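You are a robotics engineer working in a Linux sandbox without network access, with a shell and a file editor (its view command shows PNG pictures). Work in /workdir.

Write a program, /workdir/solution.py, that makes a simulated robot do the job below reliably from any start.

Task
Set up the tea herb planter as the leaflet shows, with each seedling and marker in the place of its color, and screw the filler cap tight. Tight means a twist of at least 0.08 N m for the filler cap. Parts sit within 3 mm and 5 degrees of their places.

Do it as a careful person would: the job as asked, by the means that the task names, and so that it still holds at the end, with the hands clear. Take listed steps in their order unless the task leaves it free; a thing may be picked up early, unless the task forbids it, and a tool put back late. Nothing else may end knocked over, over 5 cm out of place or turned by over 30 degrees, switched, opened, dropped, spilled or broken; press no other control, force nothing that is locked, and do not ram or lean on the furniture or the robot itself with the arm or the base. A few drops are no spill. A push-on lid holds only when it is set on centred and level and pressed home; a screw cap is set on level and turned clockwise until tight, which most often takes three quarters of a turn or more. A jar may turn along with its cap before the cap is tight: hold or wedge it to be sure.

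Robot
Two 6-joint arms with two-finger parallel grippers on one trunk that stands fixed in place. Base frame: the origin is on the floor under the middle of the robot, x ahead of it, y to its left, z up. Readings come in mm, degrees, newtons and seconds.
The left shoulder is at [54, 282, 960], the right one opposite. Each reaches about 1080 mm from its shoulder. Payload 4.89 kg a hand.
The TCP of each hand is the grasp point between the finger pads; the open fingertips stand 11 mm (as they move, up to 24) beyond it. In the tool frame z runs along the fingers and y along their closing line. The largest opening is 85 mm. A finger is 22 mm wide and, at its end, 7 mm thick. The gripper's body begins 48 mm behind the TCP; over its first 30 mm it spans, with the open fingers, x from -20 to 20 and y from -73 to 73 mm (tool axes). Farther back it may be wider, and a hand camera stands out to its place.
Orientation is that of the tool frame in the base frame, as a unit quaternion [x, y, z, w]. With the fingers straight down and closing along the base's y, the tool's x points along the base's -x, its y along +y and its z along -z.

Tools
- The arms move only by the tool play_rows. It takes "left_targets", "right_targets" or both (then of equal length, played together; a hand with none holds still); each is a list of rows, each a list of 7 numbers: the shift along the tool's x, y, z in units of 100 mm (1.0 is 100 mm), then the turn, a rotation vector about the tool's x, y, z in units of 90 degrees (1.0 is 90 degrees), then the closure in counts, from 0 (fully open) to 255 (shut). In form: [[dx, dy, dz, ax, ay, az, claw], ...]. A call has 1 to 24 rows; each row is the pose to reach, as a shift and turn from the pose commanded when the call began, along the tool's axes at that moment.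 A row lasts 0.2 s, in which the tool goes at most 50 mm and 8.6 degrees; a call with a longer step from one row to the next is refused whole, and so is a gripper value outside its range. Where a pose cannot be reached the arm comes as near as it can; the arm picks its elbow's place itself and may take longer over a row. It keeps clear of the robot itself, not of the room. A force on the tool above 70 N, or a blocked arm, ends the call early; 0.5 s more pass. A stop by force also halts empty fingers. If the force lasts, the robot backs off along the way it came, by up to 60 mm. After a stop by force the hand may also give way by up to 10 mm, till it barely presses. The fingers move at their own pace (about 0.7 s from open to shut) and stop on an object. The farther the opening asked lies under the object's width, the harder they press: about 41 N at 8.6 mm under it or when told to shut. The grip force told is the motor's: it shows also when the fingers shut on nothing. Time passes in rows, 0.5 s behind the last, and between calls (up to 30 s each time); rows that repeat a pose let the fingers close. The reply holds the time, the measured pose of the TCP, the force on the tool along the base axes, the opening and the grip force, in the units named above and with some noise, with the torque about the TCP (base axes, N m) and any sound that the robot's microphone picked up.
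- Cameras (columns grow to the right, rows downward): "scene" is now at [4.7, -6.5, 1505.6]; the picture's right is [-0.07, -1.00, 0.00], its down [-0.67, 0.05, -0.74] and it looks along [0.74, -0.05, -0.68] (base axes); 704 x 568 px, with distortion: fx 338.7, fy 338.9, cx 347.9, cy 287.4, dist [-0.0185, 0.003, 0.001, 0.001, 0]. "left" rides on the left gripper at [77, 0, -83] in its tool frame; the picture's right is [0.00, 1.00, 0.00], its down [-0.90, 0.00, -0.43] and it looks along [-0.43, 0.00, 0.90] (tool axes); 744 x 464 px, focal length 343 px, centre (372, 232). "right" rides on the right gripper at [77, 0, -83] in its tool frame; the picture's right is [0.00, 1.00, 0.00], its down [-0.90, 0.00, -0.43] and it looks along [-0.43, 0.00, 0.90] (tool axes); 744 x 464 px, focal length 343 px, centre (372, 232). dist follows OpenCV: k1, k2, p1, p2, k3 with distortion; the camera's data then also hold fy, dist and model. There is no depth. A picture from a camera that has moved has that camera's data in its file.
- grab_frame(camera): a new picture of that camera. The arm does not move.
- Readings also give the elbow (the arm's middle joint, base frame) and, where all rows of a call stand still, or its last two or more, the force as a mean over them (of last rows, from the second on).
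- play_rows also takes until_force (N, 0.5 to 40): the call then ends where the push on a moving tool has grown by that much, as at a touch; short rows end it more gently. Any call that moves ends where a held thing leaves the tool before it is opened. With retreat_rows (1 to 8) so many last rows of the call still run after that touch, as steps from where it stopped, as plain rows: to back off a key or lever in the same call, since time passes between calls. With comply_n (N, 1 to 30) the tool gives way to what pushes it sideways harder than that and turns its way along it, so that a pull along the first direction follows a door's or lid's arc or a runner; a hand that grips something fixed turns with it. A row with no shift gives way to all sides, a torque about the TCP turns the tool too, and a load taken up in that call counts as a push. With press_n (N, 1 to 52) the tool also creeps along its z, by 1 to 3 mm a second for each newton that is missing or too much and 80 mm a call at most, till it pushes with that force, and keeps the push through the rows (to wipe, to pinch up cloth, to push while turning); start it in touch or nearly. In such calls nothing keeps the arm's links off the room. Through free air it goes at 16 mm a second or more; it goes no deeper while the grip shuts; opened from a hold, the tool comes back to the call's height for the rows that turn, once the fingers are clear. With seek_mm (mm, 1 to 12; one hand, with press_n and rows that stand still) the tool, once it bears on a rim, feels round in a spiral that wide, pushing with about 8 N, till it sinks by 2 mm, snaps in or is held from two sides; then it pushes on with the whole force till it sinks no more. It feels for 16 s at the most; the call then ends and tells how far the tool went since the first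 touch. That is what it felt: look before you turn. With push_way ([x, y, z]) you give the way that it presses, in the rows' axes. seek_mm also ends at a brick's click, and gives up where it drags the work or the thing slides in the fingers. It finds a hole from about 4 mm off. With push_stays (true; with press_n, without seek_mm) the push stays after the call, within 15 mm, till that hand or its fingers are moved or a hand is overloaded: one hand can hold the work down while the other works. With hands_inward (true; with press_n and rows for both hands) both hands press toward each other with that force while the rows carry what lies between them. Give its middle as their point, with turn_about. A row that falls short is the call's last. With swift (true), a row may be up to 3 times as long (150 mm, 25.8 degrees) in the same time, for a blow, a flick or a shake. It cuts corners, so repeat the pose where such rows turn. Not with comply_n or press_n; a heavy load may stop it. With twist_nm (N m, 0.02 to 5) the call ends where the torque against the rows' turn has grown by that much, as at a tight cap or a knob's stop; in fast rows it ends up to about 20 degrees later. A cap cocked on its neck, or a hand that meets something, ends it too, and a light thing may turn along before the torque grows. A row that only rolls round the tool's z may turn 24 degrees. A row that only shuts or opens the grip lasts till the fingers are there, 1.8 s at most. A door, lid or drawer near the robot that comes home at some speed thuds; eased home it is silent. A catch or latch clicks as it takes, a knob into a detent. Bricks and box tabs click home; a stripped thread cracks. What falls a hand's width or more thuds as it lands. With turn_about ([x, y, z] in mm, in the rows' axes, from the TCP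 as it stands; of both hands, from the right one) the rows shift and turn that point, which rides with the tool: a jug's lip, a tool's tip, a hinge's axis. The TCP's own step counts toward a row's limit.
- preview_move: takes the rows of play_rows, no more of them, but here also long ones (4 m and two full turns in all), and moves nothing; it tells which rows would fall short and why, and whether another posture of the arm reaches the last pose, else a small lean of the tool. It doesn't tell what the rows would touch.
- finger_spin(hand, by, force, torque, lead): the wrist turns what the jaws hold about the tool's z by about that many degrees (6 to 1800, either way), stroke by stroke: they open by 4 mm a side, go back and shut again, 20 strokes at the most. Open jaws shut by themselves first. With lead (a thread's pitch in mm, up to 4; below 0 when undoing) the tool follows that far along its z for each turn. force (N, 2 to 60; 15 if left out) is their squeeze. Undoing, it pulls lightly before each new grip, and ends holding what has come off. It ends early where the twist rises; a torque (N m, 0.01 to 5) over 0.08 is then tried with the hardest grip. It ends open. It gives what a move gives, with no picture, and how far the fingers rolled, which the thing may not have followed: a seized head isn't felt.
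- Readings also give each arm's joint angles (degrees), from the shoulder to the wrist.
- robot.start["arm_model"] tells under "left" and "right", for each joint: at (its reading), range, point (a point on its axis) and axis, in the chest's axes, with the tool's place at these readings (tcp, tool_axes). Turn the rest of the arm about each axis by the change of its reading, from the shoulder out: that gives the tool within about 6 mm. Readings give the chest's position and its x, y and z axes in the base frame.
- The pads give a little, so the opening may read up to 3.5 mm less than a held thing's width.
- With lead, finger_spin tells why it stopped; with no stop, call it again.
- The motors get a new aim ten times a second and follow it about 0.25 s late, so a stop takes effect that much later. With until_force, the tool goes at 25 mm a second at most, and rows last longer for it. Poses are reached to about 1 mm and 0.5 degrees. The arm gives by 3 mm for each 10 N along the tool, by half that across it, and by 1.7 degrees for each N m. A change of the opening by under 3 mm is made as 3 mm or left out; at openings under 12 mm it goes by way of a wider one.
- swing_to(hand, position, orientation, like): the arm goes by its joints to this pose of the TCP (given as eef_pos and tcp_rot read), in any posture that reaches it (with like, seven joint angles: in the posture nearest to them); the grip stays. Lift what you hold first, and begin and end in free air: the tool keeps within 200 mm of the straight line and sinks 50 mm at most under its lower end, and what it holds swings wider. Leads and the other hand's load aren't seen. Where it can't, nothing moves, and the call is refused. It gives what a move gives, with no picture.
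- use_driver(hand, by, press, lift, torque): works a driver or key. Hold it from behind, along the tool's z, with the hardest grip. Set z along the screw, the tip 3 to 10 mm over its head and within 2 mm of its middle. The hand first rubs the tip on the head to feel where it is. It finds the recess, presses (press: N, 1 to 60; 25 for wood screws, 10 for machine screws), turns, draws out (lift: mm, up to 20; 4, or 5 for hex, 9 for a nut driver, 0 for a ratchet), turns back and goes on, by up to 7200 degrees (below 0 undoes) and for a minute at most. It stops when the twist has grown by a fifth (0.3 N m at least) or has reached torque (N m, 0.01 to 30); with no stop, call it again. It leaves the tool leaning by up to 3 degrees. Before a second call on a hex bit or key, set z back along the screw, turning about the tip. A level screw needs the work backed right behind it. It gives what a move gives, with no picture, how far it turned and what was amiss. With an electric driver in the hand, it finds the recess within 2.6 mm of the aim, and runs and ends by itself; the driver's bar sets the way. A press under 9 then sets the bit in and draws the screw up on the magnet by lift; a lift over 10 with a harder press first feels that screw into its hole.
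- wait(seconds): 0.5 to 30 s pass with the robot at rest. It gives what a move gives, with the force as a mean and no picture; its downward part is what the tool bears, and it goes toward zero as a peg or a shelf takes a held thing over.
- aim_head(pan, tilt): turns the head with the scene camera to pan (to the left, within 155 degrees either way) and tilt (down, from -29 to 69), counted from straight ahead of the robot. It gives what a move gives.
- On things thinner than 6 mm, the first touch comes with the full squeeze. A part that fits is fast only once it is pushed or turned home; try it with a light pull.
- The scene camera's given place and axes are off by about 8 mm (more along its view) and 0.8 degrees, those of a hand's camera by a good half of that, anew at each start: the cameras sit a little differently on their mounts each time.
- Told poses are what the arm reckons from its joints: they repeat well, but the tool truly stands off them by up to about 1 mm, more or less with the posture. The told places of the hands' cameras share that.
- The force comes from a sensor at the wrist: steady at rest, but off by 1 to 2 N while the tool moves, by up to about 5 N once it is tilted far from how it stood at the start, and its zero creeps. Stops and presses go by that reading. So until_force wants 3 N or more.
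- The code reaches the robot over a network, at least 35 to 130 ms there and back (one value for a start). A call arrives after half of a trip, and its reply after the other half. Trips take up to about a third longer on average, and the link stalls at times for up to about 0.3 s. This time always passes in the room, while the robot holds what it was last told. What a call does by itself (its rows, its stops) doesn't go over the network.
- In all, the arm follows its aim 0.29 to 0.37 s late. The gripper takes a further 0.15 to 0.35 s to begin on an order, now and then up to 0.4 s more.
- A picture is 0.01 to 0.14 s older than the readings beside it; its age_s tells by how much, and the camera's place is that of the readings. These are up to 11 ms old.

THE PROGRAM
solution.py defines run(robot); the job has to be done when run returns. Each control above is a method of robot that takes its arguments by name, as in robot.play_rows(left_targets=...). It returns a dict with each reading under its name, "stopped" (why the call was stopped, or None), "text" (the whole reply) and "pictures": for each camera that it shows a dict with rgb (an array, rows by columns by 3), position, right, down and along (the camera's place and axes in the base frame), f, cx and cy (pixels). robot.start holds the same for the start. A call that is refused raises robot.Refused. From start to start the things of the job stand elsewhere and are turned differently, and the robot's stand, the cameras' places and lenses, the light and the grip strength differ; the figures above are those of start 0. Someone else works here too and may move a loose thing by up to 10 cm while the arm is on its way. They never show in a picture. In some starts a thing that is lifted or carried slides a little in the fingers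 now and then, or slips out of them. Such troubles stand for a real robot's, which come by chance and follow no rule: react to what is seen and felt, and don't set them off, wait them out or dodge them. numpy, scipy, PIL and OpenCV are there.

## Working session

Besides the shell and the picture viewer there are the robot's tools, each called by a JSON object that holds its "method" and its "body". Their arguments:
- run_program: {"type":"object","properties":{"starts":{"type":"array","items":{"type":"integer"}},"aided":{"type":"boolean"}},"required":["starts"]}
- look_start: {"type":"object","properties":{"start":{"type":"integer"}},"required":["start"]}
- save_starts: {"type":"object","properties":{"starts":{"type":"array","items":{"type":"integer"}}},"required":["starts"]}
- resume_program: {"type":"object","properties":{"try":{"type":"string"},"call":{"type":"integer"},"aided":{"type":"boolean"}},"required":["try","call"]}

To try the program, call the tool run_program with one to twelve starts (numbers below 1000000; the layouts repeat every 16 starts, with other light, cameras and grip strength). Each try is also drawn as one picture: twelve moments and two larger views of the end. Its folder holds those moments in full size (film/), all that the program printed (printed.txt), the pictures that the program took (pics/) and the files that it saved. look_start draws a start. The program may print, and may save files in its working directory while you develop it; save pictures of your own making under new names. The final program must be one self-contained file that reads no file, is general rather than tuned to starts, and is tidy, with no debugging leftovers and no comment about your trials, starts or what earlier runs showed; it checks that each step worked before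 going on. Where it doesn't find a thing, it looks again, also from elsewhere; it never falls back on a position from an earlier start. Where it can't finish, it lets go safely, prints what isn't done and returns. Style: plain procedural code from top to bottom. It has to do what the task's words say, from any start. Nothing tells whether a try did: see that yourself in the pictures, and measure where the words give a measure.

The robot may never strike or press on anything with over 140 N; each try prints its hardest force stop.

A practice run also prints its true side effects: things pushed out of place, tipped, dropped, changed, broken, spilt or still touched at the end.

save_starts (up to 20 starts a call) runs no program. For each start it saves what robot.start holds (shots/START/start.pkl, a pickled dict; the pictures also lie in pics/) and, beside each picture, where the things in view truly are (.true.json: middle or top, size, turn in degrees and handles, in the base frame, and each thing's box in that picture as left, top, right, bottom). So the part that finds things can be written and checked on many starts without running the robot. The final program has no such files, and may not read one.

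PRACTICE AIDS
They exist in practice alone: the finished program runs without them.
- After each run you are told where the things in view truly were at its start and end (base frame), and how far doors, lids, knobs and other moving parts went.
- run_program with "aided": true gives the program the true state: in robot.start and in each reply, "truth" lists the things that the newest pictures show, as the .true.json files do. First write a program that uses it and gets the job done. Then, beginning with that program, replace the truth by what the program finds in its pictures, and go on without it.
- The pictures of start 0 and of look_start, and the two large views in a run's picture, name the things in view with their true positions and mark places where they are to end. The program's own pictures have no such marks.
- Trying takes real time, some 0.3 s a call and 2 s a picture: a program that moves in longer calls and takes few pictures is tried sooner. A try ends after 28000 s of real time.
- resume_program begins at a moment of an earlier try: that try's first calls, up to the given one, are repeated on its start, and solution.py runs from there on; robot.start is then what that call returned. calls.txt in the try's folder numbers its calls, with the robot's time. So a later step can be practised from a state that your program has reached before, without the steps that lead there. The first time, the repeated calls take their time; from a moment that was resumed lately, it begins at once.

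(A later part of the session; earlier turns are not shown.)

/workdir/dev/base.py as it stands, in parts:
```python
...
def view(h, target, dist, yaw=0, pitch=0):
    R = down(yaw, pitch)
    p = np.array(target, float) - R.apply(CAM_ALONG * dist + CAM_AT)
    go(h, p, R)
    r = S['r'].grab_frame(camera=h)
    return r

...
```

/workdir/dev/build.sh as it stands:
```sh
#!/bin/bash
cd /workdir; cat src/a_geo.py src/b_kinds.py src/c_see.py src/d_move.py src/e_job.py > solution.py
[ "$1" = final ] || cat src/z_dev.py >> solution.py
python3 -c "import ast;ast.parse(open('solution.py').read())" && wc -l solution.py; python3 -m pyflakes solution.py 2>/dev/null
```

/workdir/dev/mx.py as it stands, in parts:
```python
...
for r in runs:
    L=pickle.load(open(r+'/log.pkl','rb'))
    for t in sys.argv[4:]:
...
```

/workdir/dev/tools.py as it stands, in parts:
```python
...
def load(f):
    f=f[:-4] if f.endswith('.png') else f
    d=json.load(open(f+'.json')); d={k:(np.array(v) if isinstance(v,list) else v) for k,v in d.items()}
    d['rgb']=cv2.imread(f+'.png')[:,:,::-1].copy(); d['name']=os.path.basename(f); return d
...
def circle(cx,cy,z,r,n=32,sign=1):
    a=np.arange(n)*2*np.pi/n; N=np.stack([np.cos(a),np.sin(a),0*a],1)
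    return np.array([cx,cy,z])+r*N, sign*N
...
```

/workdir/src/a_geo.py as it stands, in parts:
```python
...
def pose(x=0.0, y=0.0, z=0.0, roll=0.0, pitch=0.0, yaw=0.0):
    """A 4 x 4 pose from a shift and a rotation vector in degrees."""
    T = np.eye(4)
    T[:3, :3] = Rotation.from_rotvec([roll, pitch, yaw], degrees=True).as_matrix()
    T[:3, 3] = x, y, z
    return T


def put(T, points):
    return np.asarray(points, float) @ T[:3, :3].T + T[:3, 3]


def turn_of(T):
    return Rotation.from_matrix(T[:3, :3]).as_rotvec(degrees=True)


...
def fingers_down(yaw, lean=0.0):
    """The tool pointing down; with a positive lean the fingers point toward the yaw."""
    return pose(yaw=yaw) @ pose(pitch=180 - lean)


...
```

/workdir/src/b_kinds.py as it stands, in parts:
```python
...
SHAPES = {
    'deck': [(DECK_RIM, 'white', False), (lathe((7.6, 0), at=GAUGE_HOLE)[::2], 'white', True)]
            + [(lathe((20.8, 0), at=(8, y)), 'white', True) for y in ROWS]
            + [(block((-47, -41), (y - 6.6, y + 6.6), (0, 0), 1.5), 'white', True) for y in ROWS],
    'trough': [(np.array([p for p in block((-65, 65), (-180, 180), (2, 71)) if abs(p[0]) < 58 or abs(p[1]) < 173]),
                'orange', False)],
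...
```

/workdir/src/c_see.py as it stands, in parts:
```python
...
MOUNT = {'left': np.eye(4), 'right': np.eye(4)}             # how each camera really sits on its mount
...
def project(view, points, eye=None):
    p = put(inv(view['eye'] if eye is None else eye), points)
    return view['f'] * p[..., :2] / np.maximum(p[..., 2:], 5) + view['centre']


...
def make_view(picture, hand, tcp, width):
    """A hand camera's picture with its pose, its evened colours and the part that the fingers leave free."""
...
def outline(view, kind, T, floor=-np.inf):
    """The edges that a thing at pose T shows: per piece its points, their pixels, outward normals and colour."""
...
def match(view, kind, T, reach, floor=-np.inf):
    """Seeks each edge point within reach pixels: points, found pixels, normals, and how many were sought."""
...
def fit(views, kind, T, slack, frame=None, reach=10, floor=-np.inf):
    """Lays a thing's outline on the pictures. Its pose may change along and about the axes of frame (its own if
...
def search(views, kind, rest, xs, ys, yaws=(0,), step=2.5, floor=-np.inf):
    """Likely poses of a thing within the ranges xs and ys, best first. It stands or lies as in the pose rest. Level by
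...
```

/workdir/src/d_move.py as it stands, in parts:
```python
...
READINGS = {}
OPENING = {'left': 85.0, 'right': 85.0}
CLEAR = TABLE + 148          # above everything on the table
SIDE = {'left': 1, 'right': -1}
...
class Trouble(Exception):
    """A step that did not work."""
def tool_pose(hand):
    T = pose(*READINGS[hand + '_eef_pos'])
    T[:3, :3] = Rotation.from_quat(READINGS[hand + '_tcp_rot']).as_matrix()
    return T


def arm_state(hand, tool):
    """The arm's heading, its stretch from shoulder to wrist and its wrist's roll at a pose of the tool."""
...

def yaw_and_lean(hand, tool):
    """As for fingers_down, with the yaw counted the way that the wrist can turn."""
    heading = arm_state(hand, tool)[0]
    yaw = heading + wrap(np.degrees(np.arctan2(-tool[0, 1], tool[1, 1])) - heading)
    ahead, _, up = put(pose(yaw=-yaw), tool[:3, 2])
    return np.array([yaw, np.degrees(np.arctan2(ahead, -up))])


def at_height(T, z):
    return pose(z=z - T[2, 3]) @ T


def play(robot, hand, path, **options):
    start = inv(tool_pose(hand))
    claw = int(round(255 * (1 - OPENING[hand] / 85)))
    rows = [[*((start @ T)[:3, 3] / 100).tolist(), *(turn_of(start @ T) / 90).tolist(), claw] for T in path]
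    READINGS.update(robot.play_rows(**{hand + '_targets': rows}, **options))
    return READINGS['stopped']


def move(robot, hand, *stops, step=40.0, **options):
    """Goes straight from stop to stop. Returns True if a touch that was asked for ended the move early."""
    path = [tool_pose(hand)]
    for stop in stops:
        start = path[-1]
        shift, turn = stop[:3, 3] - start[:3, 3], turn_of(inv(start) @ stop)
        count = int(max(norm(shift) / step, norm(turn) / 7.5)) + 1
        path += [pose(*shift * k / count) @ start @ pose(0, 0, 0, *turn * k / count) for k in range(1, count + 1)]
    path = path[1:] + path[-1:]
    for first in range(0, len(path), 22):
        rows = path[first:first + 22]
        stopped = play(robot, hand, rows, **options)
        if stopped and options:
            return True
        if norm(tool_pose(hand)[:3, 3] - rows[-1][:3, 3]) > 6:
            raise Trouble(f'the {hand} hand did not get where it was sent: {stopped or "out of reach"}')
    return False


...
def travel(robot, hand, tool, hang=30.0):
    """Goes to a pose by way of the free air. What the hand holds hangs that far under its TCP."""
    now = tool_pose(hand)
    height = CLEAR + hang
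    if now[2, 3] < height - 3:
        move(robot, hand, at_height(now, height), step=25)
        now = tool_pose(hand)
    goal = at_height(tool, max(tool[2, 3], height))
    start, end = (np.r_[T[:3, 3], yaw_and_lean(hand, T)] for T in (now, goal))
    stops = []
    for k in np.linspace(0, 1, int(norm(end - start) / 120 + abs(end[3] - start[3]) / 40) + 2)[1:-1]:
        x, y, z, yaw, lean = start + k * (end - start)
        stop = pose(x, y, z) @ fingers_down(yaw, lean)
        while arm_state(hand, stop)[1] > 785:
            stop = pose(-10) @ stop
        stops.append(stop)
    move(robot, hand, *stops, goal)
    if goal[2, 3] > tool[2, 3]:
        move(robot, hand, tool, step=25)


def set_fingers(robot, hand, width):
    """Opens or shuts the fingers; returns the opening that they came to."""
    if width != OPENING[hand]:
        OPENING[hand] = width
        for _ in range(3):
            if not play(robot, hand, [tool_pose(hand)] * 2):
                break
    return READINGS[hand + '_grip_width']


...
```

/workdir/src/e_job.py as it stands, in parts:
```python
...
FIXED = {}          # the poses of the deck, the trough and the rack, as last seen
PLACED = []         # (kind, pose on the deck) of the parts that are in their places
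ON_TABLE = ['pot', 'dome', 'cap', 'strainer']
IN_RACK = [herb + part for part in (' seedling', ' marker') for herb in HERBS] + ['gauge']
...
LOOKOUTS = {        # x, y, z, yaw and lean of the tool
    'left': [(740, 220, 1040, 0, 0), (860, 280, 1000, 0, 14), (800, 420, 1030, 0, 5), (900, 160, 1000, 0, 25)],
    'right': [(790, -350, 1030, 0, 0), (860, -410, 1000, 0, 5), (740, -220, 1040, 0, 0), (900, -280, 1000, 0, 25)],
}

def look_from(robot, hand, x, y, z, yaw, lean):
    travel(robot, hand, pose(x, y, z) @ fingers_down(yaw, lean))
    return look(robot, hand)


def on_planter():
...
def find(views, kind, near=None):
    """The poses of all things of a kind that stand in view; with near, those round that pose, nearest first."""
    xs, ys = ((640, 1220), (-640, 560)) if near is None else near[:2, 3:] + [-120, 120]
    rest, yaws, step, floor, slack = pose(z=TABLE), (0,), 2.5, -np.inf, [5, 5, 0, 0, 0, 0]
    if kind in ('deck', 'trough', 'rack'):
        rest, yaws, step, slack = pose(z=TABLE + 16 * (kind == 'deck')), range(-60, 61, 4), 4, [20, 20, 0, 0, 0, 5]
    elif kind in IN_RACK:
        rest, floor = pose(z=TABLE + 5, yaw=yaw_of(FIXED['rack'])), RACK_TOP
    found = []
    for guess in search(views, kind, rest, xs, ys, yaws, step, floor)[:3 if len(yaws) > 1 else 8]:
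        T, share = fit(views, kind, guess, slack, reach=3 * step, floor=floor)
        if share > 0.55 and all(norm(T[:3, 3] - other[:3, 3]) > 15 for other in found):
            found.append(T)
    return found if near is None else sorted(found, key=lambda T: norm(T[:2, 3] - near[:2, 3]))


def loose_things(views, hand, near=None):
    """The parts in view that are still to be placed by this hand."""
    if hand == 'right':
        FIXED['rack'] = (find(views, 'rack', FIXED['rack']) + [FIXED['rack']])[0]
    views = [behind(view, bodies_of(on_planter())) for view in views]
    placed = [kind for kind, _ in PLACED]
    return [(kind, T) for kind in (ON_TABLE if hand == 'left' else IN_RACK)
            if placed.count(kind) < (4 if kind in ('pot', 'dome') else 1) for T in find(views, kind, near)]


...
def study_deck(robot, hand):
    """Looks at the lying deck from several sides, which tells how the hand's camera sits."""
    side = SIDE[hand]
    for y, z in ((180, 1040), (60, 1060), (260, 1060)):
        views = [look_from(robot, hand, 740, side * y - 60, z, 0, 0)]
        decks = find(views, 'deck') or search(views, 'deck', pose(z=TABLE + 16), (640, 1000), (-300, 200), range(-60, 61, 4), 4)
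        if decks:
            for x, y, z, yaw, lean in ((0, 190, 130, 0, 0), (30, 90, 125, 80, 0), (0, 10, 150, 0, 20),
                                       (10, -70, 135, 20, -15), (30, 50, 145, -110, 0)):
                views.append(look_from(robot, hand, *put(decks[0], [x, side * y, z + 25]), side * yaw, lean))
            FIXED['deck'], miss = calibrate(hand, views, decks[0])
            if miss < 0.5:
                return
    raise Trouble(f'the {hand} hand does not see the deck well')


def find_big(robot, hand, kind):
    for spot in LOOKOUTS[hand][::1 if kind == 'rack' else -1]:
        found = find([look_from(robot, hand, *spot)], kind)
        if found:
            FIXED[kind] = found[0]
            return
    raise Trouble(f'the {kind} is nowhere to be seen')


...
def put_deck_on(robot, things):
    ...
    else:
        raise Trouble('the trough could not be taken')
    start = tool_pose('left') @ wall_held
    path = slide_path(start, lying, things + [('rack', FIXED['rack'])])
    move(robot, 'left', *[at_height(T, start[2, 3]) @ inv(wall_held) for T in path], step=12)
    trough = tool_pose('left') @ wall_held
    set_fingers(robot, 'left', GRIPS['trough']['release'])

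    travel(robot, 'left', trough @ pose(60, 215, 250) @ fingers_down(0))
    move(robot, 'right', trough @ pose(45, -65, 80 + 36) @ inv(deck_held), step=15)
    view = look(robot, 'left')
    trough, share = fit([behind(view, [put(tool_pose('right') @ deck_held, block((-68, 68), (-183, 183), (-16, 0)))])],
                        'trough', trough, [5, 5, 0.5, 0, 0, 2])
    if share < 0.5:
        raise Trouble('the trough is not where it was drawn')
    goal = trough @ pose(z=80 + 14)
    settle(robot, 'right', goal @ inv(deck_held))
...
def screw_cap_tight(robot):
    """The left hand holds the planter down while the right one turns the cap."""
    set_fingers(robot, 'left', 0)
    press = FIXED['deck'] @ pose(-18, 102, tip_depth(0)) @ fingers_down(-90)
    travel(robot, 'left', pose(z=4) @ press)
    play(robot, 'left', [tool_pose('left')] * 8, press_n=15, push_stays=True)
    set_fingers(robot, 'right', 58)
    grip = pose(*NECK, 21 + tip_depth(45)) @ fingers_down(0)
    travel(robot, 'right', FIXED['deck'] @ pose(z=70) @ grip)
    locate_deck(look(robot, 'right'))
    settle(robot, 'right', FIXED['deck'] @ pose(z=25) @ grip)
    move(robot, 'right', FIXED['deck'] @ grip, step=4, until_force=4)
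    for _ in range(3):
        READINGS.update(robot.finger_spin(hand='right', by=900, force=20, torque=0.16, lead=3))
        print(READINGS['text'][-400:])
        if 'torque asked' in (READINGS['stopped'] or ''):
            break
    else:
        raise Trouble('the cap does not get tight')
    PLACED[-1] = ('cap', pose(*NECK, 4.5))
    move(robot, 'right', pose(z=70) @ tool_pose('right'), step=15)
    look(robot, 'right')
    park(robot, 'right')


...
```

```bash
cd /workdir; python3 - <<'E'
s=open('src/d_move.py').read()
s=s.replace('''def yaw_and_lean(''','''def drawn_in(hand, tool):
    """The pose, brought toward the shoulder as far as needed to be in easy reach."""
    while arm_state(hand, tool)[1] > 790:
        tool = pose(*0.01 * ([60, 420 * SIDE[hand]] - tool[:2, 3])) @ tool
    return tool


def yaw_and_lean(''')
s=s.replace('''        stop = pose(x, y, z) @ fingers_down(yaw, lean)
        while arm_state(hand, stop)[1] > 785:
            stop = pose(-10) @ stop
        stops.append(stop)
''','''        stops.append(drawn_in(hand, pose(x, y, z) @ fingers_down(yaw, lean)))
''')
open('src/d_move.py','w').write(s)
s=open('src/e_job.py').read()
s=s.replace("travel(robot, hand, pose(x, y, z) @ fingers_down(yaw, lean))","travel(robot, hand, drawn_in(hand, pose(x, y, z) @ fingers_down(yaw, lean)))")
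s=s.replace("""((0, 190, 130, 0, 0), (30, 90, 125, 80, 0), (0, 10, 150, 0, 20),
                                       (10, -70, 135, 20, -15), (30, 50, 145, -110, 0)):""","""((0, 190, 140, 0, 0), (30, 90, 140, 80, 0), (10, 10, 140, 20, -15),
                                       (0, -70, 150, 0, 20), (30, 50, 145, -110, 0)):""")
s=s.replace("""    for spot in LOOKOUTS[hand][::1 if kind == 'rack' else -1]:
""","""    for spot in ([] if kind == 'rack' else [(830, 150 * SIDE[hand], 1000, 0, 14)]) + LOOKOUTS[hand]:
""")
open('src/e_job.py','w').write(s)
E
dev/build.sh
cat > dev/env.py <<'E'
import sys,pickle,time,warnings,os,glob
for f in ('a_geo','b_kinds','c_see','d_move','e_job'): exec(open(f'/workdir/src/{f}.py').read())
np.set_printoptions(precision=1,suppress=True,linewidth=180)
def rundir(r): return sorted(glob.glob(f'/workdir/runs/{r}*'))[0] if not os.path.isdir(str(r)) else r
def getlog(run):
    run=rundir(run); L=pickle.load(open(run+'/log.pkl','rb'))
    fs=[f for f in sorted(glob.glob(run+'/pics/*.png'),key=lambda f:int(os.path.basename(f).split('_')[0])) if not os.path.basename(f).startswith('000')][-len(L):]
    for l,f in zip(L,fs): l['file']=f
    return L
def V(l):
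    h=l['hand']; MOUNT[h]=l['mount']; rgb=cv2.imread(l['file'])[:,:,::-1].copy(); FIXED.update(l['fixed']); PLACED[:]=l['placed']
    v=make_view(dict(l['pic'],rgb=rgb),h,l['read'][h+'_eef_pos'],l['read'][h+'_grip_width']); v['raw']=rgb; v['tag']=f"{l['n']} {l['tag']}"; return v
def P6(T): return np.r_[T[:3,3],turn_of(T)]
def draw(view,items=(),s=2,crop=None,floor=-np.inf,mask=False,reach=3):
    im=view['raw'].copy()
    if mask:
        e=cv2.morphologyEx(view['free'],cv2.MORPH_GRADIENT,np.ones((2,2)))>0; im[e]=(0,255,255)
    im=cv2.resize(im,None,fx=s,fy=s,interpolation=cv2.INTER_CUBIC if s>1 else cv2.INTER_AREA)
    for kind,T in items:
        for u,v in (match(view,kind,T,reach,floor)[1]+.5)*s-.5: cv2.circle(im,(int(u*16),int(v*16)),20,(0,255,0),-1,cv2.LINE_AA,4)
        for _,uv,n,_ in outline(view,kind,T,floor):
            for u,v in (uv+.5)*s-.5:
                if abs(u)<1e4 and abs(v)<1e4: cv2.circle(im,(int(u*16),int(v*16)),14,(255,0,0),-1,cv2.LINE_AA,4)
    if crop is not None:
        if np.isscalar(crop):
            c=project(view,put(items[0][1],SHAPES[items[0][0]][0][0].mean(0)[None]))[0]
            im=cv2.getRectSubPix(im,(int(crop*s),int(crop*s)),(float(c[0]*s),float(c[1]*s)))
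        else: im=im[int(crop[1]*s):int(crop[1]*s)+int((crop[3]-crop[1])*s),int(crop[0]*s):int(crop[0]*s)+int((crop[2]-crop[0])*s)].copy()
    cv2.putText(im,view.get('tag',''),(4,14),0,0.5,(255,255,0),1)
    return im
def sheet(ims,cols):
    ims=list(ims)
    while len(ims)%cols: ims.append(np.zeros_like(ims[0]))
    cv2.imwrite('/workdir/v/a.png',np.vstack([np.hstack(ims[i:i+cols]) for i in range(0,len(ims),cols)])[:,:,::-1])
E
cat > dev/sh.py <<'E'
# sh.py run cols scale [crop=..] n n a-b
exec(open('/workdir/dev/env.py').read())
L=getlog(sys.argv[1]); ims=[]; crop=None
for a in sys.argv[4:]:
    if a.startswith('crop='): crop=list(map(int,a[5:].split(','))); continue
    if a[0].isdigit(): ns=range(int(a.split('-')[0]),int(a.split('-')[-1])+1)
    else: ns=[l['n'] for l in L if a in l['tag']]
    for n in ns:
        if n<len(L): ims.append(draw(V(L[n]),(),float(sys.argv[3]),crop))
sheet(ims,int(sys.argv[2]))
E
```

```text
897 solution.py
```

{"method": "run_program", "body": {"starts": [0], "aided": true}}

```text
start 0: the program ran to its end; ended at 111 s after 66 calls; force stops 0; side effects: herb deck is still touched; picture: runs/011_start0/film.png
truly, at the start (base frame, mm): planter trough middle [953.0, -47.0, 776.0], turned -91.0 degrees; planter deck middle [746.0, -75.0, 758.0], turned -89.0 degrees; filler strainer middle [765.0, 356.0, 760.0], turned -127.0 degrees; net pot middle [720.0, 181.0, 766.0], turned -98.0 degrees; net pot middle [706.0, 289.0, 766.0], turned -87.0 degrees; net pot middle [800.0, 172.0, 766.0], turned -100.0 degrees; net pot middle [790.0, 263.0, 766.0], turned -92.0 degrees; mint seedling middle [840.0, -329.0, 784.0], turned -95.0 degrees; chamomile seedling middle [728.0, -319.0, 784.0], turned -95.0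 degrees; lavender seedling middle [895.0, -333.0, 784.0], turned -95.0 degrees; hibiscus seedling middle [784.0, -324.0, 784.0], turned -95.0 degrees; seedling dome middle [891.0, 197.0, 763.0], turned -98.0 degrees; seedling dome middle [891.0, 294.0, 763.0], turned -85.0 degrees; seedling dome middle [1013.0, 182.0, 763.0], turned -112.0 degrees; seedling dome middle [1034.0, 302.0, 763.0], turned -89.0 degrees; mint marker middle [779.0, -387.0, 767.0], turned -95.0 degrees
truly, at the end (base frame, mm): planter trough middle [747.0, -66.0, 776.0], turned -89.0 degrees; planter deck middle [792.0, -115.0, 857.0], turned -89.0 degrees; filler strainer middle [765.0, 356.0, 760.0], turned -127.0 degrees; net pot middle [720.0, 181.0, 766.0], turned -98.0 degrees; net pot middle [706.0, 289.0, 766.0], turned -87.0 degrees; net pot middle [800.0, 172.0, 766.0], turned -100.0 degrees; net pot middle [790.0, 263.0, 766.0], turned -92.0 degrees; seedling dome middle [891.0, 197.0, 763.0], turned -98.0 degrees; seedling dome middle [891.0, 294.0, 763.0], turned -85.0 degrees; seedling dome middle [1013.0, 182.0, 763.0], turned -112.0 degrees; seedling dome middle [1034.0, 302.0, 763.0], turned -89.0 degrees; filler cap middle [923.0, 388.0, 753.0], turned 75.0 degrees; nursery block middle [807.0, -381.0, 752.0], turned -95.0 degrees; leaflet middle [1183.0, 26.0, 873.0], turned -85.0 degrees
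Not done: the trough is not where it was drawn
placed 0 cpu 6
```

```bash
cd /workdir; tail -n +14 runs/011_start0/trace.txt | cut -c1-220; python3 - <<'E'
exec(open('/workdir/dev/env.py').read())
L=getlog('011'); print(len(L)); 
v=V(L[-1]); print(P6(v['tool']))
sheet([draw(V(L[-3]),(),1.2),draw(V(L[-2]),[('trough',FIXED['trough'])],1.2),draw(v,[('trough',pose(747,-66,740,yaw=1))],1.2),draw(V(L[6]),[('trough',L[-1]['fixed']['trough'])],1.2)],2)
E
```

```text
  41.0 look 12 left study_deck w 85.1 gf 0.1
  45.0 look 13 left study_deck w 85.1 gf 0.0
  45.0 calibrate left ([746.6 -74.  755.6  -0.   -0.2   0.9] 0.17) [-2.8  3.   4.3  0.4  0.3  0.3]
  50.0 look 14 left survey w 85.1 gf 0.0
  51.8 look 15 left survey w 85.1 gf 0.0
  51.8 survey potp707,290 potp791,264 potp721,181 potp800,172 domd892,294 domd892,197 domd1036,302 domd1016,183 capc923,389 strs766,357
  57.0 set_fingers right 26 -> 25.5 gf 0.0
  57.0 plan_grasp deck at [746.6 -74.  755.6  -0.   -0.2   0.9] cost 3 [90.9 -0. ]
  63.2 look 16 right take:deck w 25.5 gf 0.0
  63.2 plan_grasp deck at [746.4 -75.  756.    0.    0.    0.9] cost 3 [90.9  0. ]
  63.2 look 17 right take:deck w 25.5 gf 0.0
  70.8 play right ['until_force'] z 785.2 of 785.2 F [-0.4, 0.1, 0.0] 
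  72.3 set_fingers right 0 -> 12.1 gf 40.6
  72.3 take deck [   0.2   53.5   29.4  127.3 -127.2   -0.4]
  79.0 set_fingers left 30 -> 30.4 gf 0.1
  79.0 plan_grasp trough at [953.2 -47.7 740.    0.    0.   -1.4] cost 8 [-91.4  10. ]
  84.8 look 18 left take:trough w 30.4 gf 0.1
  84.8 plan_grasp trough at [954.1 -31.8 740.    0.    0.   -1.5] cost 3 [-91.5   0. ]
  88.9 look 19 left take:trough w 30.4 gf 0.1
  95.7 play left ['until_force'] z 820.2 of 820.2 F [0.2, -0.6, 0.3] 
  97.4 set_fingers left 0 -> 4.0 gf 38.1
  97.4 take trough [-149.7   63.3   80.2  127.2  127.2   -0.5]
 104.2 set_fingers left 24 -> 24.0 gf 0.0
 110.9 look 20 left put_deck_on w 24.0 gf 0.0
 110.9 fit trough share 0.28 moved [1.4 0.  0.  0.  0.  0.3]
21
[802.2 164.1 990.3  -1.1 179.8   0. ]
```

View /workdir/v/a.png

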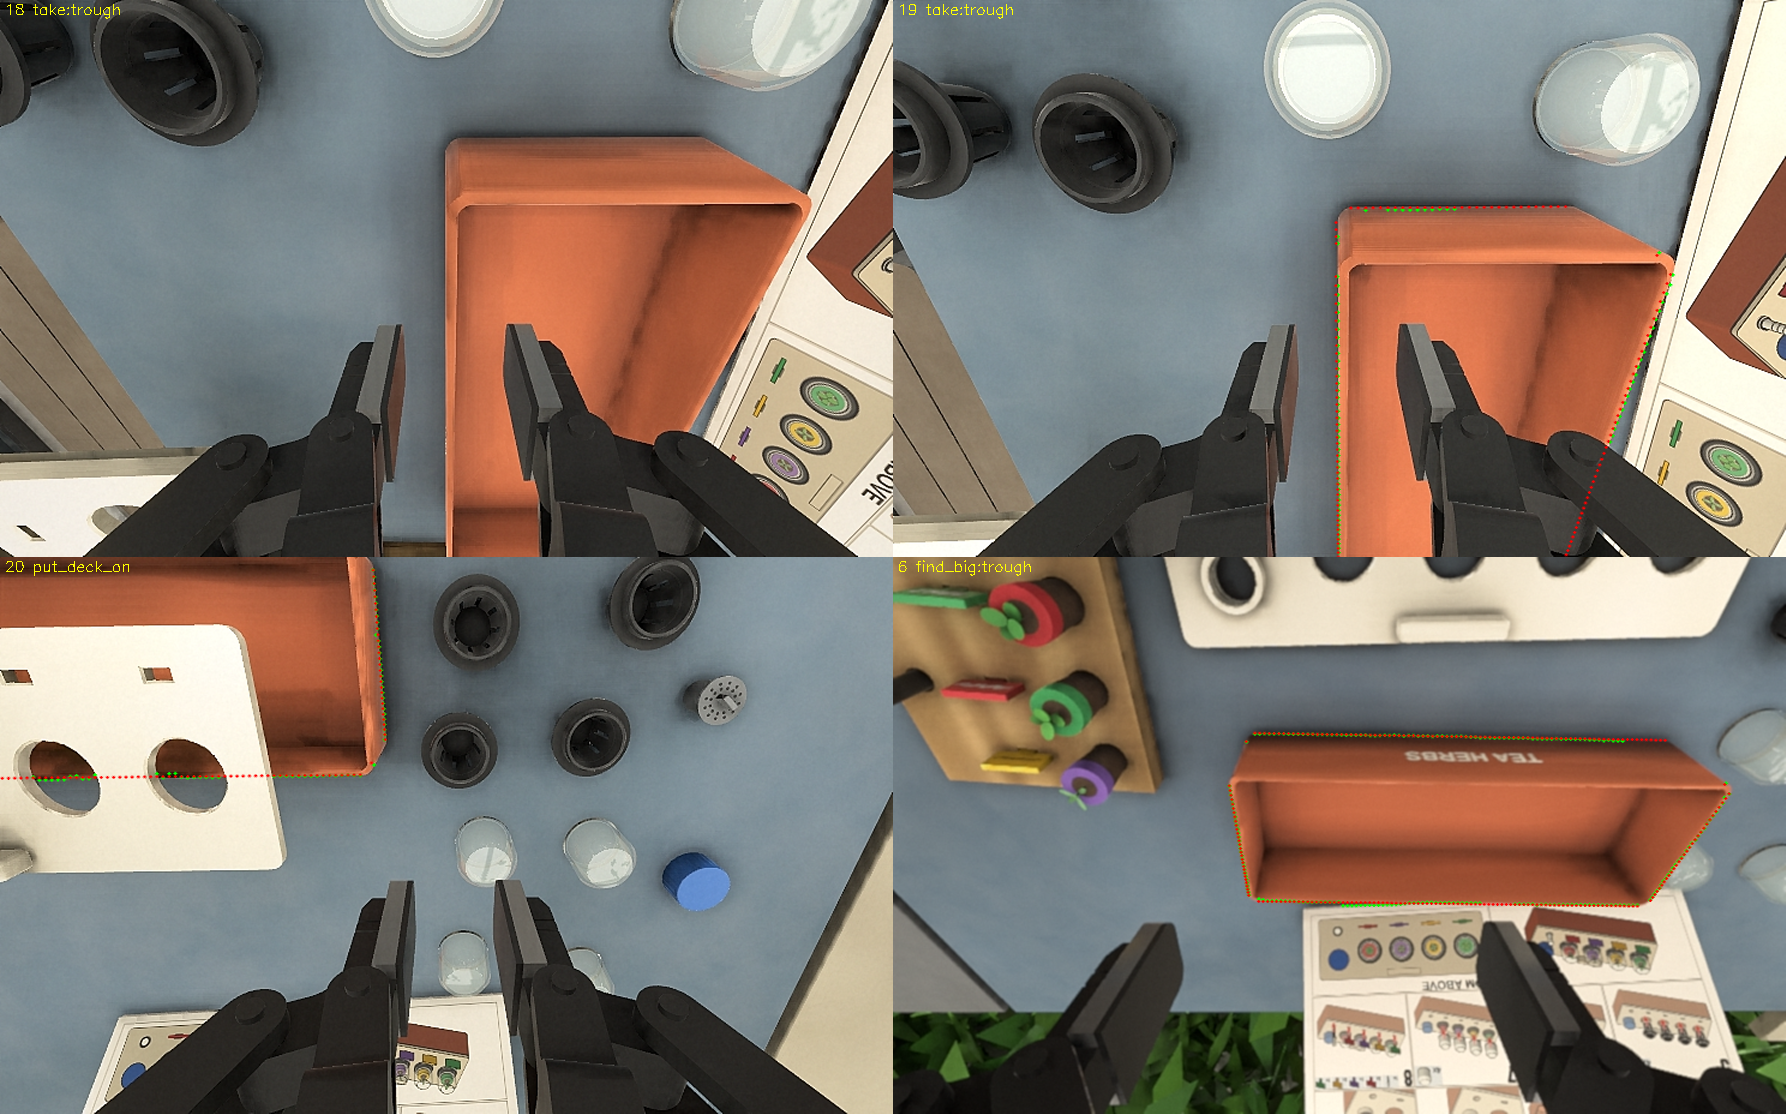

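```bash
cd /workdir; python3 - <<'E'
s=open('src/e_job.py').read()
a=s.index("    found = []\n    for guess in search"); b=s.index("def loose_things")
s=s[:a]+'''    guesses = search(views, kind, rest, xs, ys, yaws, step, floor)
    if kind in BIG:
        fits = [fit(views, kind, guess, slack, reach=12) for guess in guesses[:3]]
        fits = sorted(fits, key=lambda f: -f[1])[:1]
        if near is not None:
            same = fit(views, kind, at_height(near, rest[2, 3]), slack, reach=6)
            fits = [same] if same[1] > max([0.5] + [share - 0.1 for _, share in fits]) else fits
    else:
        fits = [fit(views, kind, guess, slack, reach=8, floor=floor) for guess in guesses]
    found = []
    for T, share in fits:
        if share > 0.55 and all(norm(T[:3, 3] - other[:3, 3]) > 15 for other in found):
            found.append(T)
    return found if near is None else sorted(found, key=lambda T: norm(T[:2, 3] - near[:2, 3]))


'''+s[b:]
s=s.replace("if kind in ('deck', 'trough', 'rack'):","if kind in BIG:").replace("ON_TABLE = [","BIG = ['deck', 'trough', 'rack']\nON_TABLE = [")
s=s.replace("trough @ pose(60, 215, 250) @ fingers_down(0)","trough @ pose(31, 168, 240) @ fingers_down(0, -10)")
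open('src/e_job.py','w').write(s)
E
dev/build.sh
```

```text
906 solution.py
```

{"method": "run_program", "body": {"starts": [0], "aided": true}}

```text
start 0: the program ran to its end; ended at 289 s after 137 calls; force stops 0; side effects: none; picture: runs/012_start0/film.png
truly, at the start (base frame, mm): planter trough middle [953.0, -47.0, 776.0], turned -91.0 degrees; planter deck middle [746.0, -75.0, 758.0], turned -89.0 degrees; filler strainer middle [765.0, 356.0, 760.0], turned -127.0 degrees; net pot middle [720.0, 181.0, 766.0], turned -98.0 degrees; net pot middle [706.0, 289.0, 766.0], turned -87.0 degrees; net pot middle [800.0, 172.0, 766.0], turned -100.0 degrees; net pot middle [790.0, 263.0, 766.0], turned -92.0 degrees; mint seedling middle [840.0, -329.0, 784.0], turned -95.0 degrees; chamomile seedling middle [728.0, -319.0, 784.0], turned -95.0 degrees; lavender seedling middle [895.0, -333.0, 784.0], turned -95.0 degrees; hibiscus seedling middle [784.0, -324.0, 784.0], turned -95.0 degrees; seedling dome middle [891.0, 197.0, 763.0], turned -98.0 degrees; seedling dome middle [891.0, 294.0, 763.0], turned -85.0 degrees; seedling dome middle [1013.0, 182.0, 763.0], turned -112.0 degrees; seedling dome middle [1034.0, 302.0, 763.0], turned -89.0 degrees; mint marker middle [779.0, -387.0, 767.0], turned -95.0 degrees
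truly, at the end (base frame, mm): planter trough middle [747.0, -69.0, 776.0], turned -90.0 degrees; planter deck middle [748.0, -69.0, 822.0], turned -90.0 degrees; net pot middle [720.0, 181.0, 766.0], turned -98.0 degrees; net pot middle [706.0, 289.0, 766.0], turned -87.0 degrees; net pot middle [800.0, 172.0, 766.0], turned -100.0 degrees; net pot middle [790.0, 263.0, 766.0], turned -92.0 degrees; mint seedling middle [840.0, -329.0, 784.0], turned -95.0 degrees; chamomile seedling middle [728.0, -319.0, 784.0], turned -95.0 degrees; lavender seedling middle [895.0, -333.0, 784.0], turned -95.0 degrees; hibiscus seedling middle [784.0, -324.0, 784.0], turned -95.0 degrees; seedling dome middle [891.0, 197.0, 763.0], turned -98.0 degrees; seedling dome middle [891.0, 294.0, 763.0], turned -85.0 degrees; seedling dome middle [1013.0, 182.0, 763.0], turned -112.0 degrees; seedling dome middle [1034.0, 302.0, 763.0], turned -89.0 degrees; mint marker middle [779.0, -387.0, 767.0], turned -95.0 degrees; chamomile marker middle [890.0, -396.0, 767.0], turned -95.0 degrees
t_torque: [0.05, 0.04, 0.0]
right_grip_width: 66.9
right_grip_force: 0.0
right_joint angles: [6.1, 41.8, 0.0, 74.8, 116.7, 89.7, 16.6]
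right_elbow: [341.0, -382.9, 1277.0]
chest position: [-0.2, 0.0, 960.0]
chest axes: [[1.0, 0.0, 0.0004], [0.0, 1.0, 0.0], [-0.0004, 0.0, 1.0]]
head pan, tilt: [-4.1, 42.5]
fingers rolled: 714.0
strokes: 7
stopped: the twist at the wrist rose to the torque asked for
Not done: the left hand did not get where it was sent: out of reach
placed 2 cpu 8
```

```bash
cd /workdir; tail -n +28 runs/012_start0/trace.txt | cut -c1-180; tail -4 runs/012_start0/calls.txt; head -c 600 runs/012_start0/printed.txt; python3 dev/sh.py 012 3 0.8 19-21 24-25 26 30-33 34 35
```

```text
  84.3 look 17 left take:trough w 30.4 gf 0.1
  91.2 play left ['until_force'] z 821.9 of 821.7 F [0.2, -0.7, 0.3] 
  92.9 set_fingers left 0 -> 4.0 gf 37.8
  92.9 take trough [-135.5   63.   107.4 -122.  -122.2   11.1]
  99.5 set_fingers left 24 -> 24.0 gf 0.1
 106.9 look 18 left put_deck_on w 24.0 gf 0.1
 106.9 fit trough share 1.00 moved [ 0.9  6.   0.2 -0.  -0.   0.1]
 111.0 look 19 left put_deck_on w 24.0 gf 0.0
 111.0 fit deck share 0.91 moved [-0.2  2.6 -0.4  0.1 -0.5 -0.7]
 117.5 play right ['until_force'] z 849.5 of 846.7 F [-0.2, -0.4, -1.3] stopped in row 12 (right hand): the force on the tool change
 119.1 set_fingers right 26 -> 26.4 gf 0.1
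 125.1 look 20 left put_deck_on w 24.0 gf 0.0
 125.1 fit deck share 1.00 moved [-0.5 -0.2 -0.  -0.  -0.  -0.1]
 125.1 locate_deck True [748.  -68.4 820.   -0.   -0.    1.2]
 126.9 look 21 left survey w 24.0 gf 0.1
 128.6 look 22 left survey w 24.0 gf 0.1
 128.6 survey potp707,291 potp790,264 potp800,172 potp720,181 domd892,295 domd892,198 domd1015,183 domd1036,303 capc924,390 strs766,357
 131.1 set_fingers left 50 -> 49.9 gf 0.1
 131.1 plan_grasp strainer at [765.9 357.2 740.    0.    0.    0. ] cost 95 [ 0. 20.]
 134.6 look 23 left take:strainer w 49.9 gf 0.0
 141.3 play left ['until_force'] z 788.3 of 787.8 F [0.0, -0.7, 0.4] 
 143.1 set_fingers left 30 -> 32.8 gf 18.7
 143.1 take strainer [  12.1   -0.1   47.2   -0.2 -159.7   -0.2]
 150.9 look 24 left set_down:strainer w 32.8 gf 18.3
 150.9 fit deck share 0.99 moved [ 0.2 -0.5 -0.4  0.  -0.1  0. ]
 150.9 locate_deck True [748.2 -68.8 819.6   0.   -0.1   1.3]
 157.9 play left ['until_force'] z 858.7 of 859.2 F [-0.2, -0.9, 0.6] 
 159.4 set_fingers left 43 -> 42.9 gf 0.2
 161.5 look 25 left set_down:strainer w 42.9 gf 0.0
 165.4 look 26 left survey w 42.9 gf 0.0
 167.2 look 27 left survey w 42.9 gf 0.1
 167.2 survey potp707,290 potp790,264 potp720,181 potp800,172 domd892,295 domd892,198 domd1036,303 domd1015,183 capc924,389
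 169.4 set_fingers left 62 -> 61.6 gf 0.0
 169.4 plan_grasp cap at [923.7 389.3 740.    0.    0.    0. ] cost 10 [-0. 20.]
 172.9 look 28 left take:cap w 61.6 gf 0.0
 179.4 play left ['until_force'] z 774.9 of 775.5 F [-0.2, -0.3, 0.6] 
 181.2 set_fingers left 42 -> 44.9 gf 20.1
 181.2 take cap [   7.3   -0.    34.7   -0.5 -160.    -0.2]
 189.2 look 29 left set_down:cap w 44.9 gf 18.9
 189.2 fit deck share 0.97 moved [-0.2  0.1 -0.3 -0.  -0.1 -0. ]
 189.2 locate_deck True [748.  -68.8 819.7   0.   -0.1   1.3]
 194.4 play left ['until_force'] z 866.5 of 865.3 F [0.0, -0.9, 3.0] 
 195.9 set_fingers left 56 -> 56.1 gf 0.0
 197.9 look 30 left set_down:cap w 56.1 gf 0.1
 200.1 set_fingers left 0 -> 0.0 gf 32.2
 207.7 play left ['press_n', 'push_stays'] z 844.0 of 847.4 F [-4.1, 2.0, 15.9] 
 209.2 set_fingers right 58 -> 58.3 gf 0.0
 211.8 look 31 right screw_cap_tight w 58.3 gf 0.0
 211.8 fit deck share 0.98 moved [-0.7 -0.4 -0.6  0.1 -0.   0.1]
 211.8 locate_deck True [747.3 -69.2 819.4   0.1  -0.    1.3]
 217.8 play right ['until_force'] z 861.8 of 862.2 F [0.0, -0.4, 0.0] 
 284.9 look 32 right screw_cap_tight w 58.7 gf 0.1
134 284.9 s play_rows
135 284.9 s grab_frame
136 287.6 s play_rows
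137 289.1 s play_rows
t_torque: [0.05, 0.04, 0.0]
right_grip_width: 66.9
right_grip_force: 0.0
right_joint angles: [6.1, 41.8, 0.0, 74.8, 116.7, 89.7, 16.6]
right_elbow: [341.0, -382.9, 1277.0]
chest position: [-0.2, 0.0, 960.0]
chest axes: [[1.0, 0.0, 0.0004], [0.0, 1.0, 0.0], [-0.0004, 0.0, 1.0]]
head pan, tilt: [-4.1, 42.5]
fingers rolled: 714.0
strokes: 7
stopped: the twist at the wrist rose to the torque asked for
Not done: the left hand did not get where it was sent: out of reach
placed 2 cpu 8
```

View /workdir/v/a.png

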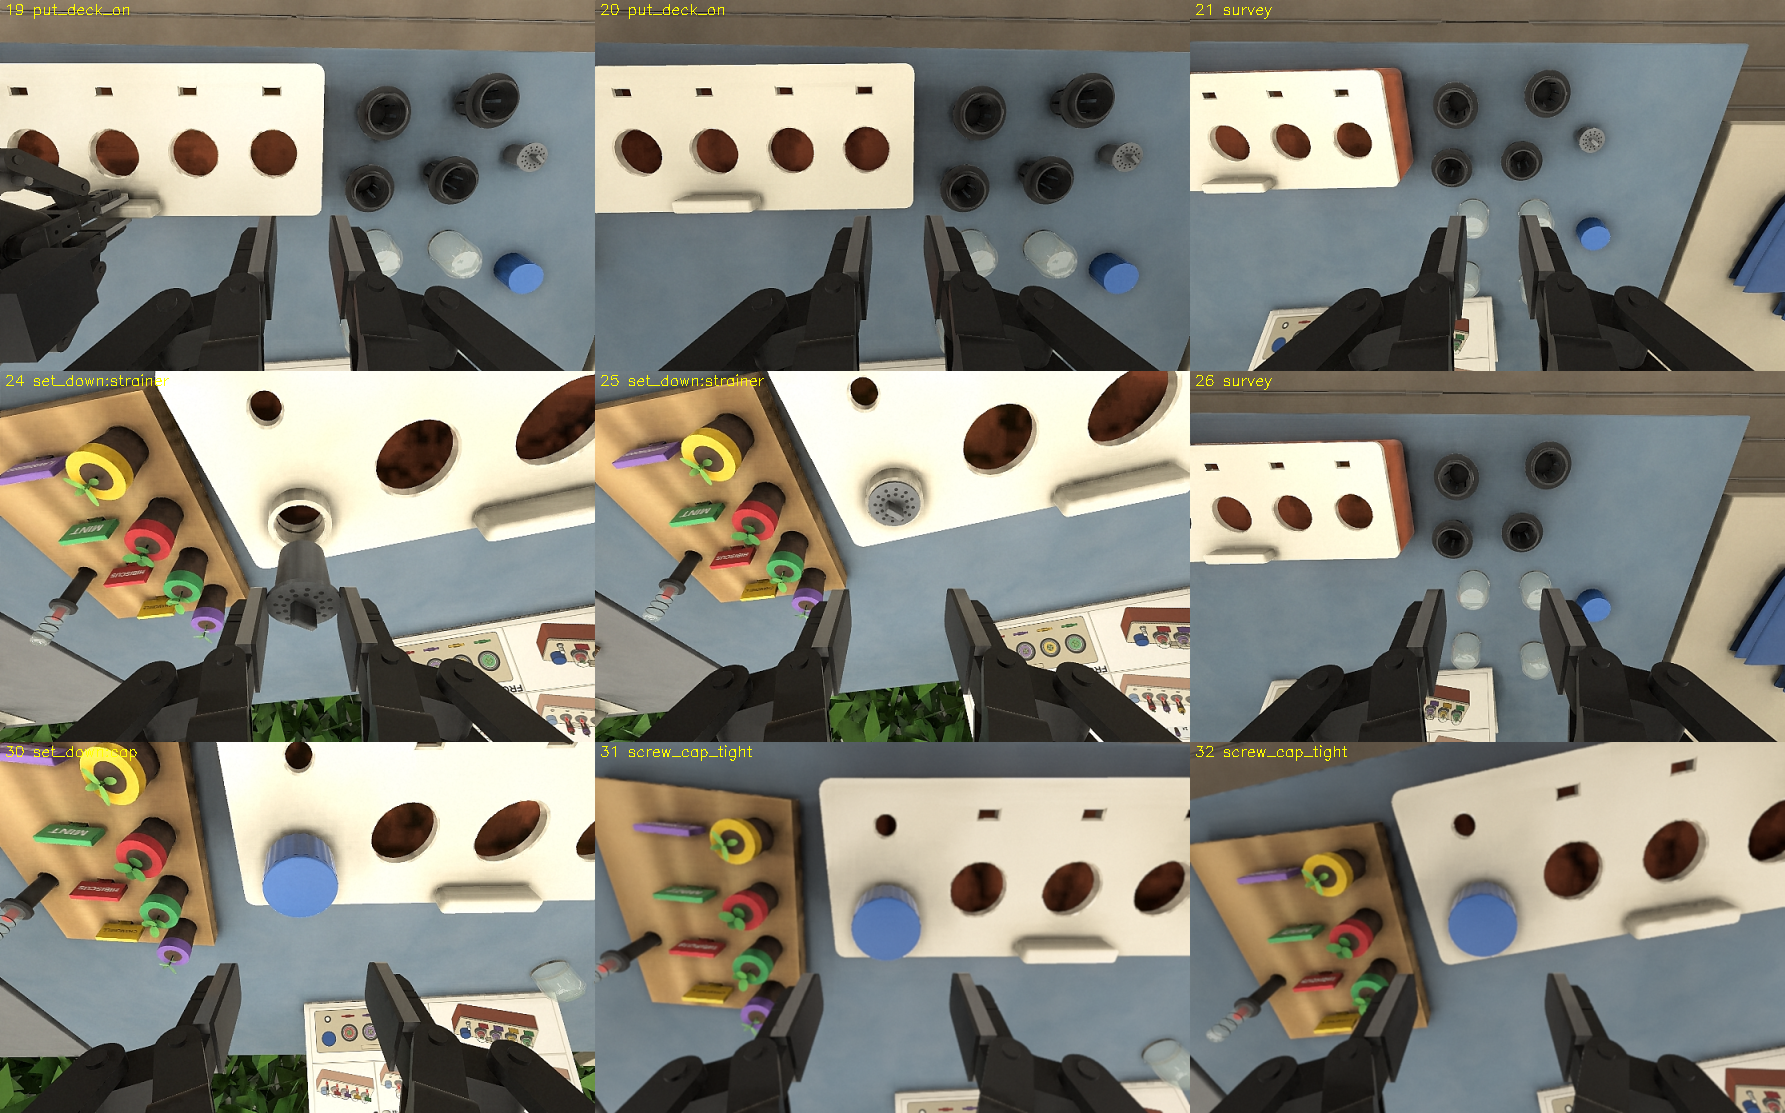

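```bash
cd /workdir; python3 - <<'E'
s=open('src/d_move.py').read()
s=s.replace('''        if norm(tool_pose(hand)[:3, 3] - rows[-1][:3, 3]) > 6:
            raise Trouble(f'the {hand} hand did not get where it was sent: {stopped or "out of reach"}')
    return False
''','''        miss = norm(tool_pose(hand)[:3, 3] - rows[-1][:3, 3])
        if miss > 15:
            raise Trouble(f'the {hand} hand did not get where it was sent: {stopped or "out of reach"}')
    if miss > 2.5 and not options:
        play(robot, hand, path[-2:])
    return False
''')
open('src/d_move.py','w').write(s)
s=open('src/e_job.py').read()
s=s.replace('''def look_from(robot, hand, x, y, z, yaw, lean):
''','''def look_from(robot, hand, x, y, z, yaw, lean):
    if tool_pose(hand)[2, 3] < CLEAR:
        move(robot, hand, at_height(tool_pose(hand), CLEAR + 30), step=25)
    OPENING[hand] = 85
''')
s=s.replace("        print(READINGS['text'][-400:])\n","")
open('src/e_job.py','w').write(s)
E
dev/build.sh; python3 - <<'E'
exec(open('/workdir/dev/env.py').read())
L=getlog('012'); v=V(L[17]); T0=FIXED['trough']; print(P6(T0))
T,sh=fit([v],'trough',T0,[20,20,0,0,0,5],reach=6); print(P6(T),sh, [P6(x) for x in find([v],'trough',T0)])
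sheet([draw(v,[('trough',pose(953,-47,740,yaw=-1.3))],3,(340,90,700,260),reach=6),draw(v,[('trough',T)],3,(340,90,700,260),reach=6)],1)
E
```

```text
911 solution.py
[953.3 -47.7 740.    0.    0.   -1.4]
[953.6 -52.6 740.    0.    0.   -1.5] 0.94 [array([953.6, -52.6, 740. ,   0. ,   0. ,  -1.5])]
```

View /workdir/v/a.png

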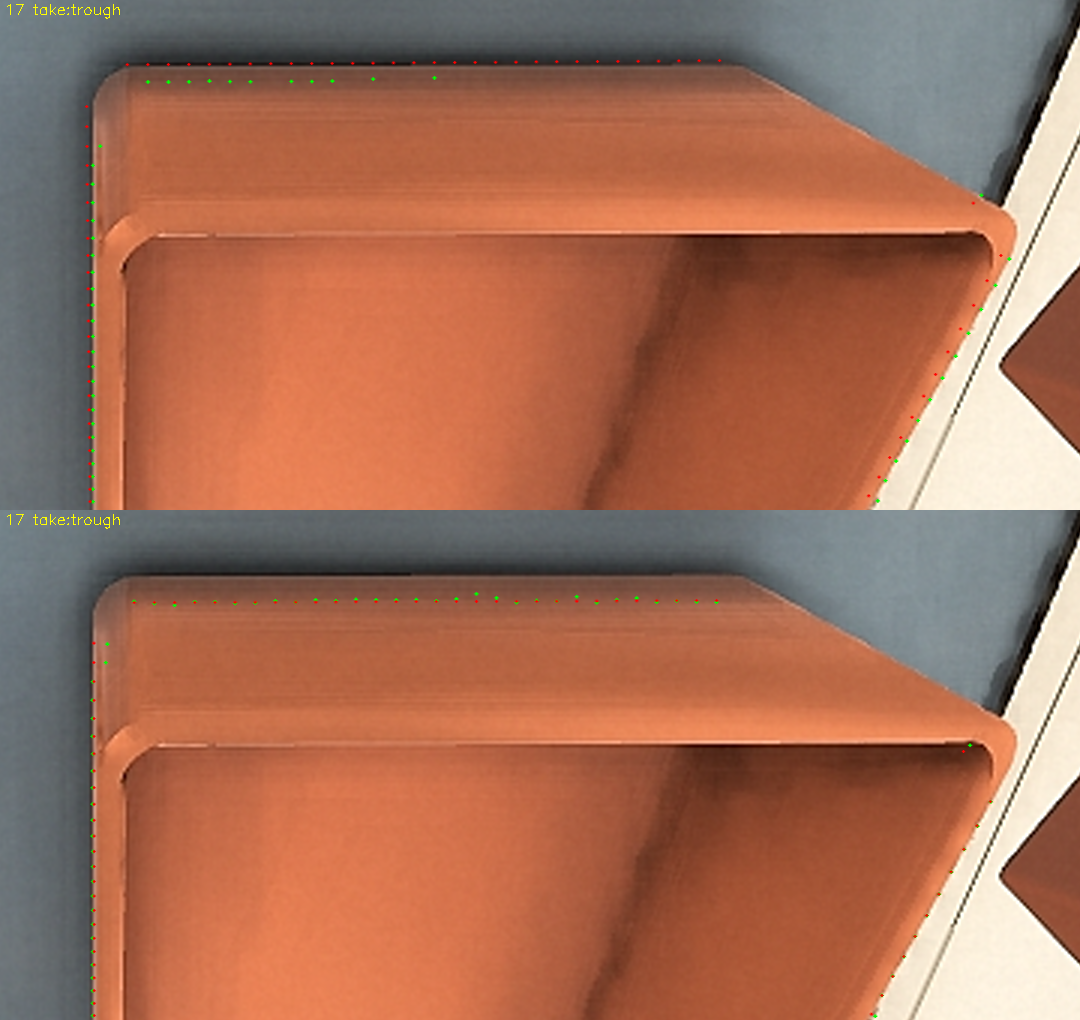

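{"method": "run_program", "body": {"starts": [0], "aided": true}}

```text
start 0: the program ran to its end; ended at 686 s after 398 calls; force stops 0; side effects: herb dome2 is still touched; picture: runs/013_start0/film.png
truly, at the start (base frame, mm): planter trough middle [953.0, -47.0, 776.0], turned -91.0 degrees; planter deck middle [746.0, -75.0, 758.0], turned -89.0 degrees; filler strainer middle [765.0, 356.0, 760.0], turned -127.0 degrees; net pot middle [720.0, 181.0, 766.0], turned -98.0 degrees; net pot middle [706.0, 289.0, 766.0], turned -87.0 degrees; net pot middle [800.0, 172.0, 766.0], turned -100.0 degrees; net pot middle [790.0, 263.0, 766.0], turned -92.0 degrees; mint seedling middle [840.0, -329.0, 784.0], turned -95.0 degrees; chamomile seedling middle [728.0, -319.0, 784.0], turned -95.0 degrees; lavender seedling middle [895.0, -333.0, 784.0], turned -95.0 degrees; hibiscus seedling middle [784.0, -324.0, 784.0], turned -95.0 degrees; seedling dome middle [891.0, 197.0, 763.0], turned -98.0 degrees; seedling dome middle [891.0, 294.0, 763.0], turned -85.0 degrees; seedling dome middle [1013.0, 182.0, 763.0], turned -112.0 degrees; seedling dome middle [1034.0, 302.0, 763.0], turned -89.0 degrees; mint marker middle [779.0, -387.0, 767.0], turned -95.0 degrees
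truly, at the end (base frame, mm): planter trough middle [746.0, -70.0, 776.0], turned -90.0 degrees; planter deck middle [747.0, -71.0, 822.0], turned -90.0 degrees; net pot middle [755.0, -71.0, 807.0], turned -128.0 degrees; net pot middle [756.0, -140.0, 807.0], turned -116.0 degrees; net pot middle [753.0, 67.0, 807.0], turned -130.0 degrees; net pot middle [755.0, -2.0, 807.0], turned -137.0 degrees; mint seedling middle [753.0, 67.0, 823.0], turned -90.0 degrees; chamomile seedling middle [753.0, -3.0, 823.0], turned -90.0 degrees; lavender seedling middle [754.0, -71.0, 823.0], turned -90.0 degrees; hibiscus seedling middle [756.0, -141.0, 823.0], turned -90.0 degrees; seedling dome middle [756.0, -140.0, 847.0], turned -128.0 degrees; seedling dome middle [755.0, -70.0, 911.0], turned -39.0 degrees; seedling dome middle [1013.0, 182.0, 763.0], turned -112.0 degrees; seedling dome middle [1034.0, 302.0, 763.0], turned -89.0 degrees; mint marker middle [779.0, -387.0, 767.0], turned -95.0 degrees; chamomile marker middle [890.0, -396.0, 767.0], turned -95.0 degrees
Not done: the deck is not where it was
placed 11 cpu 23
```

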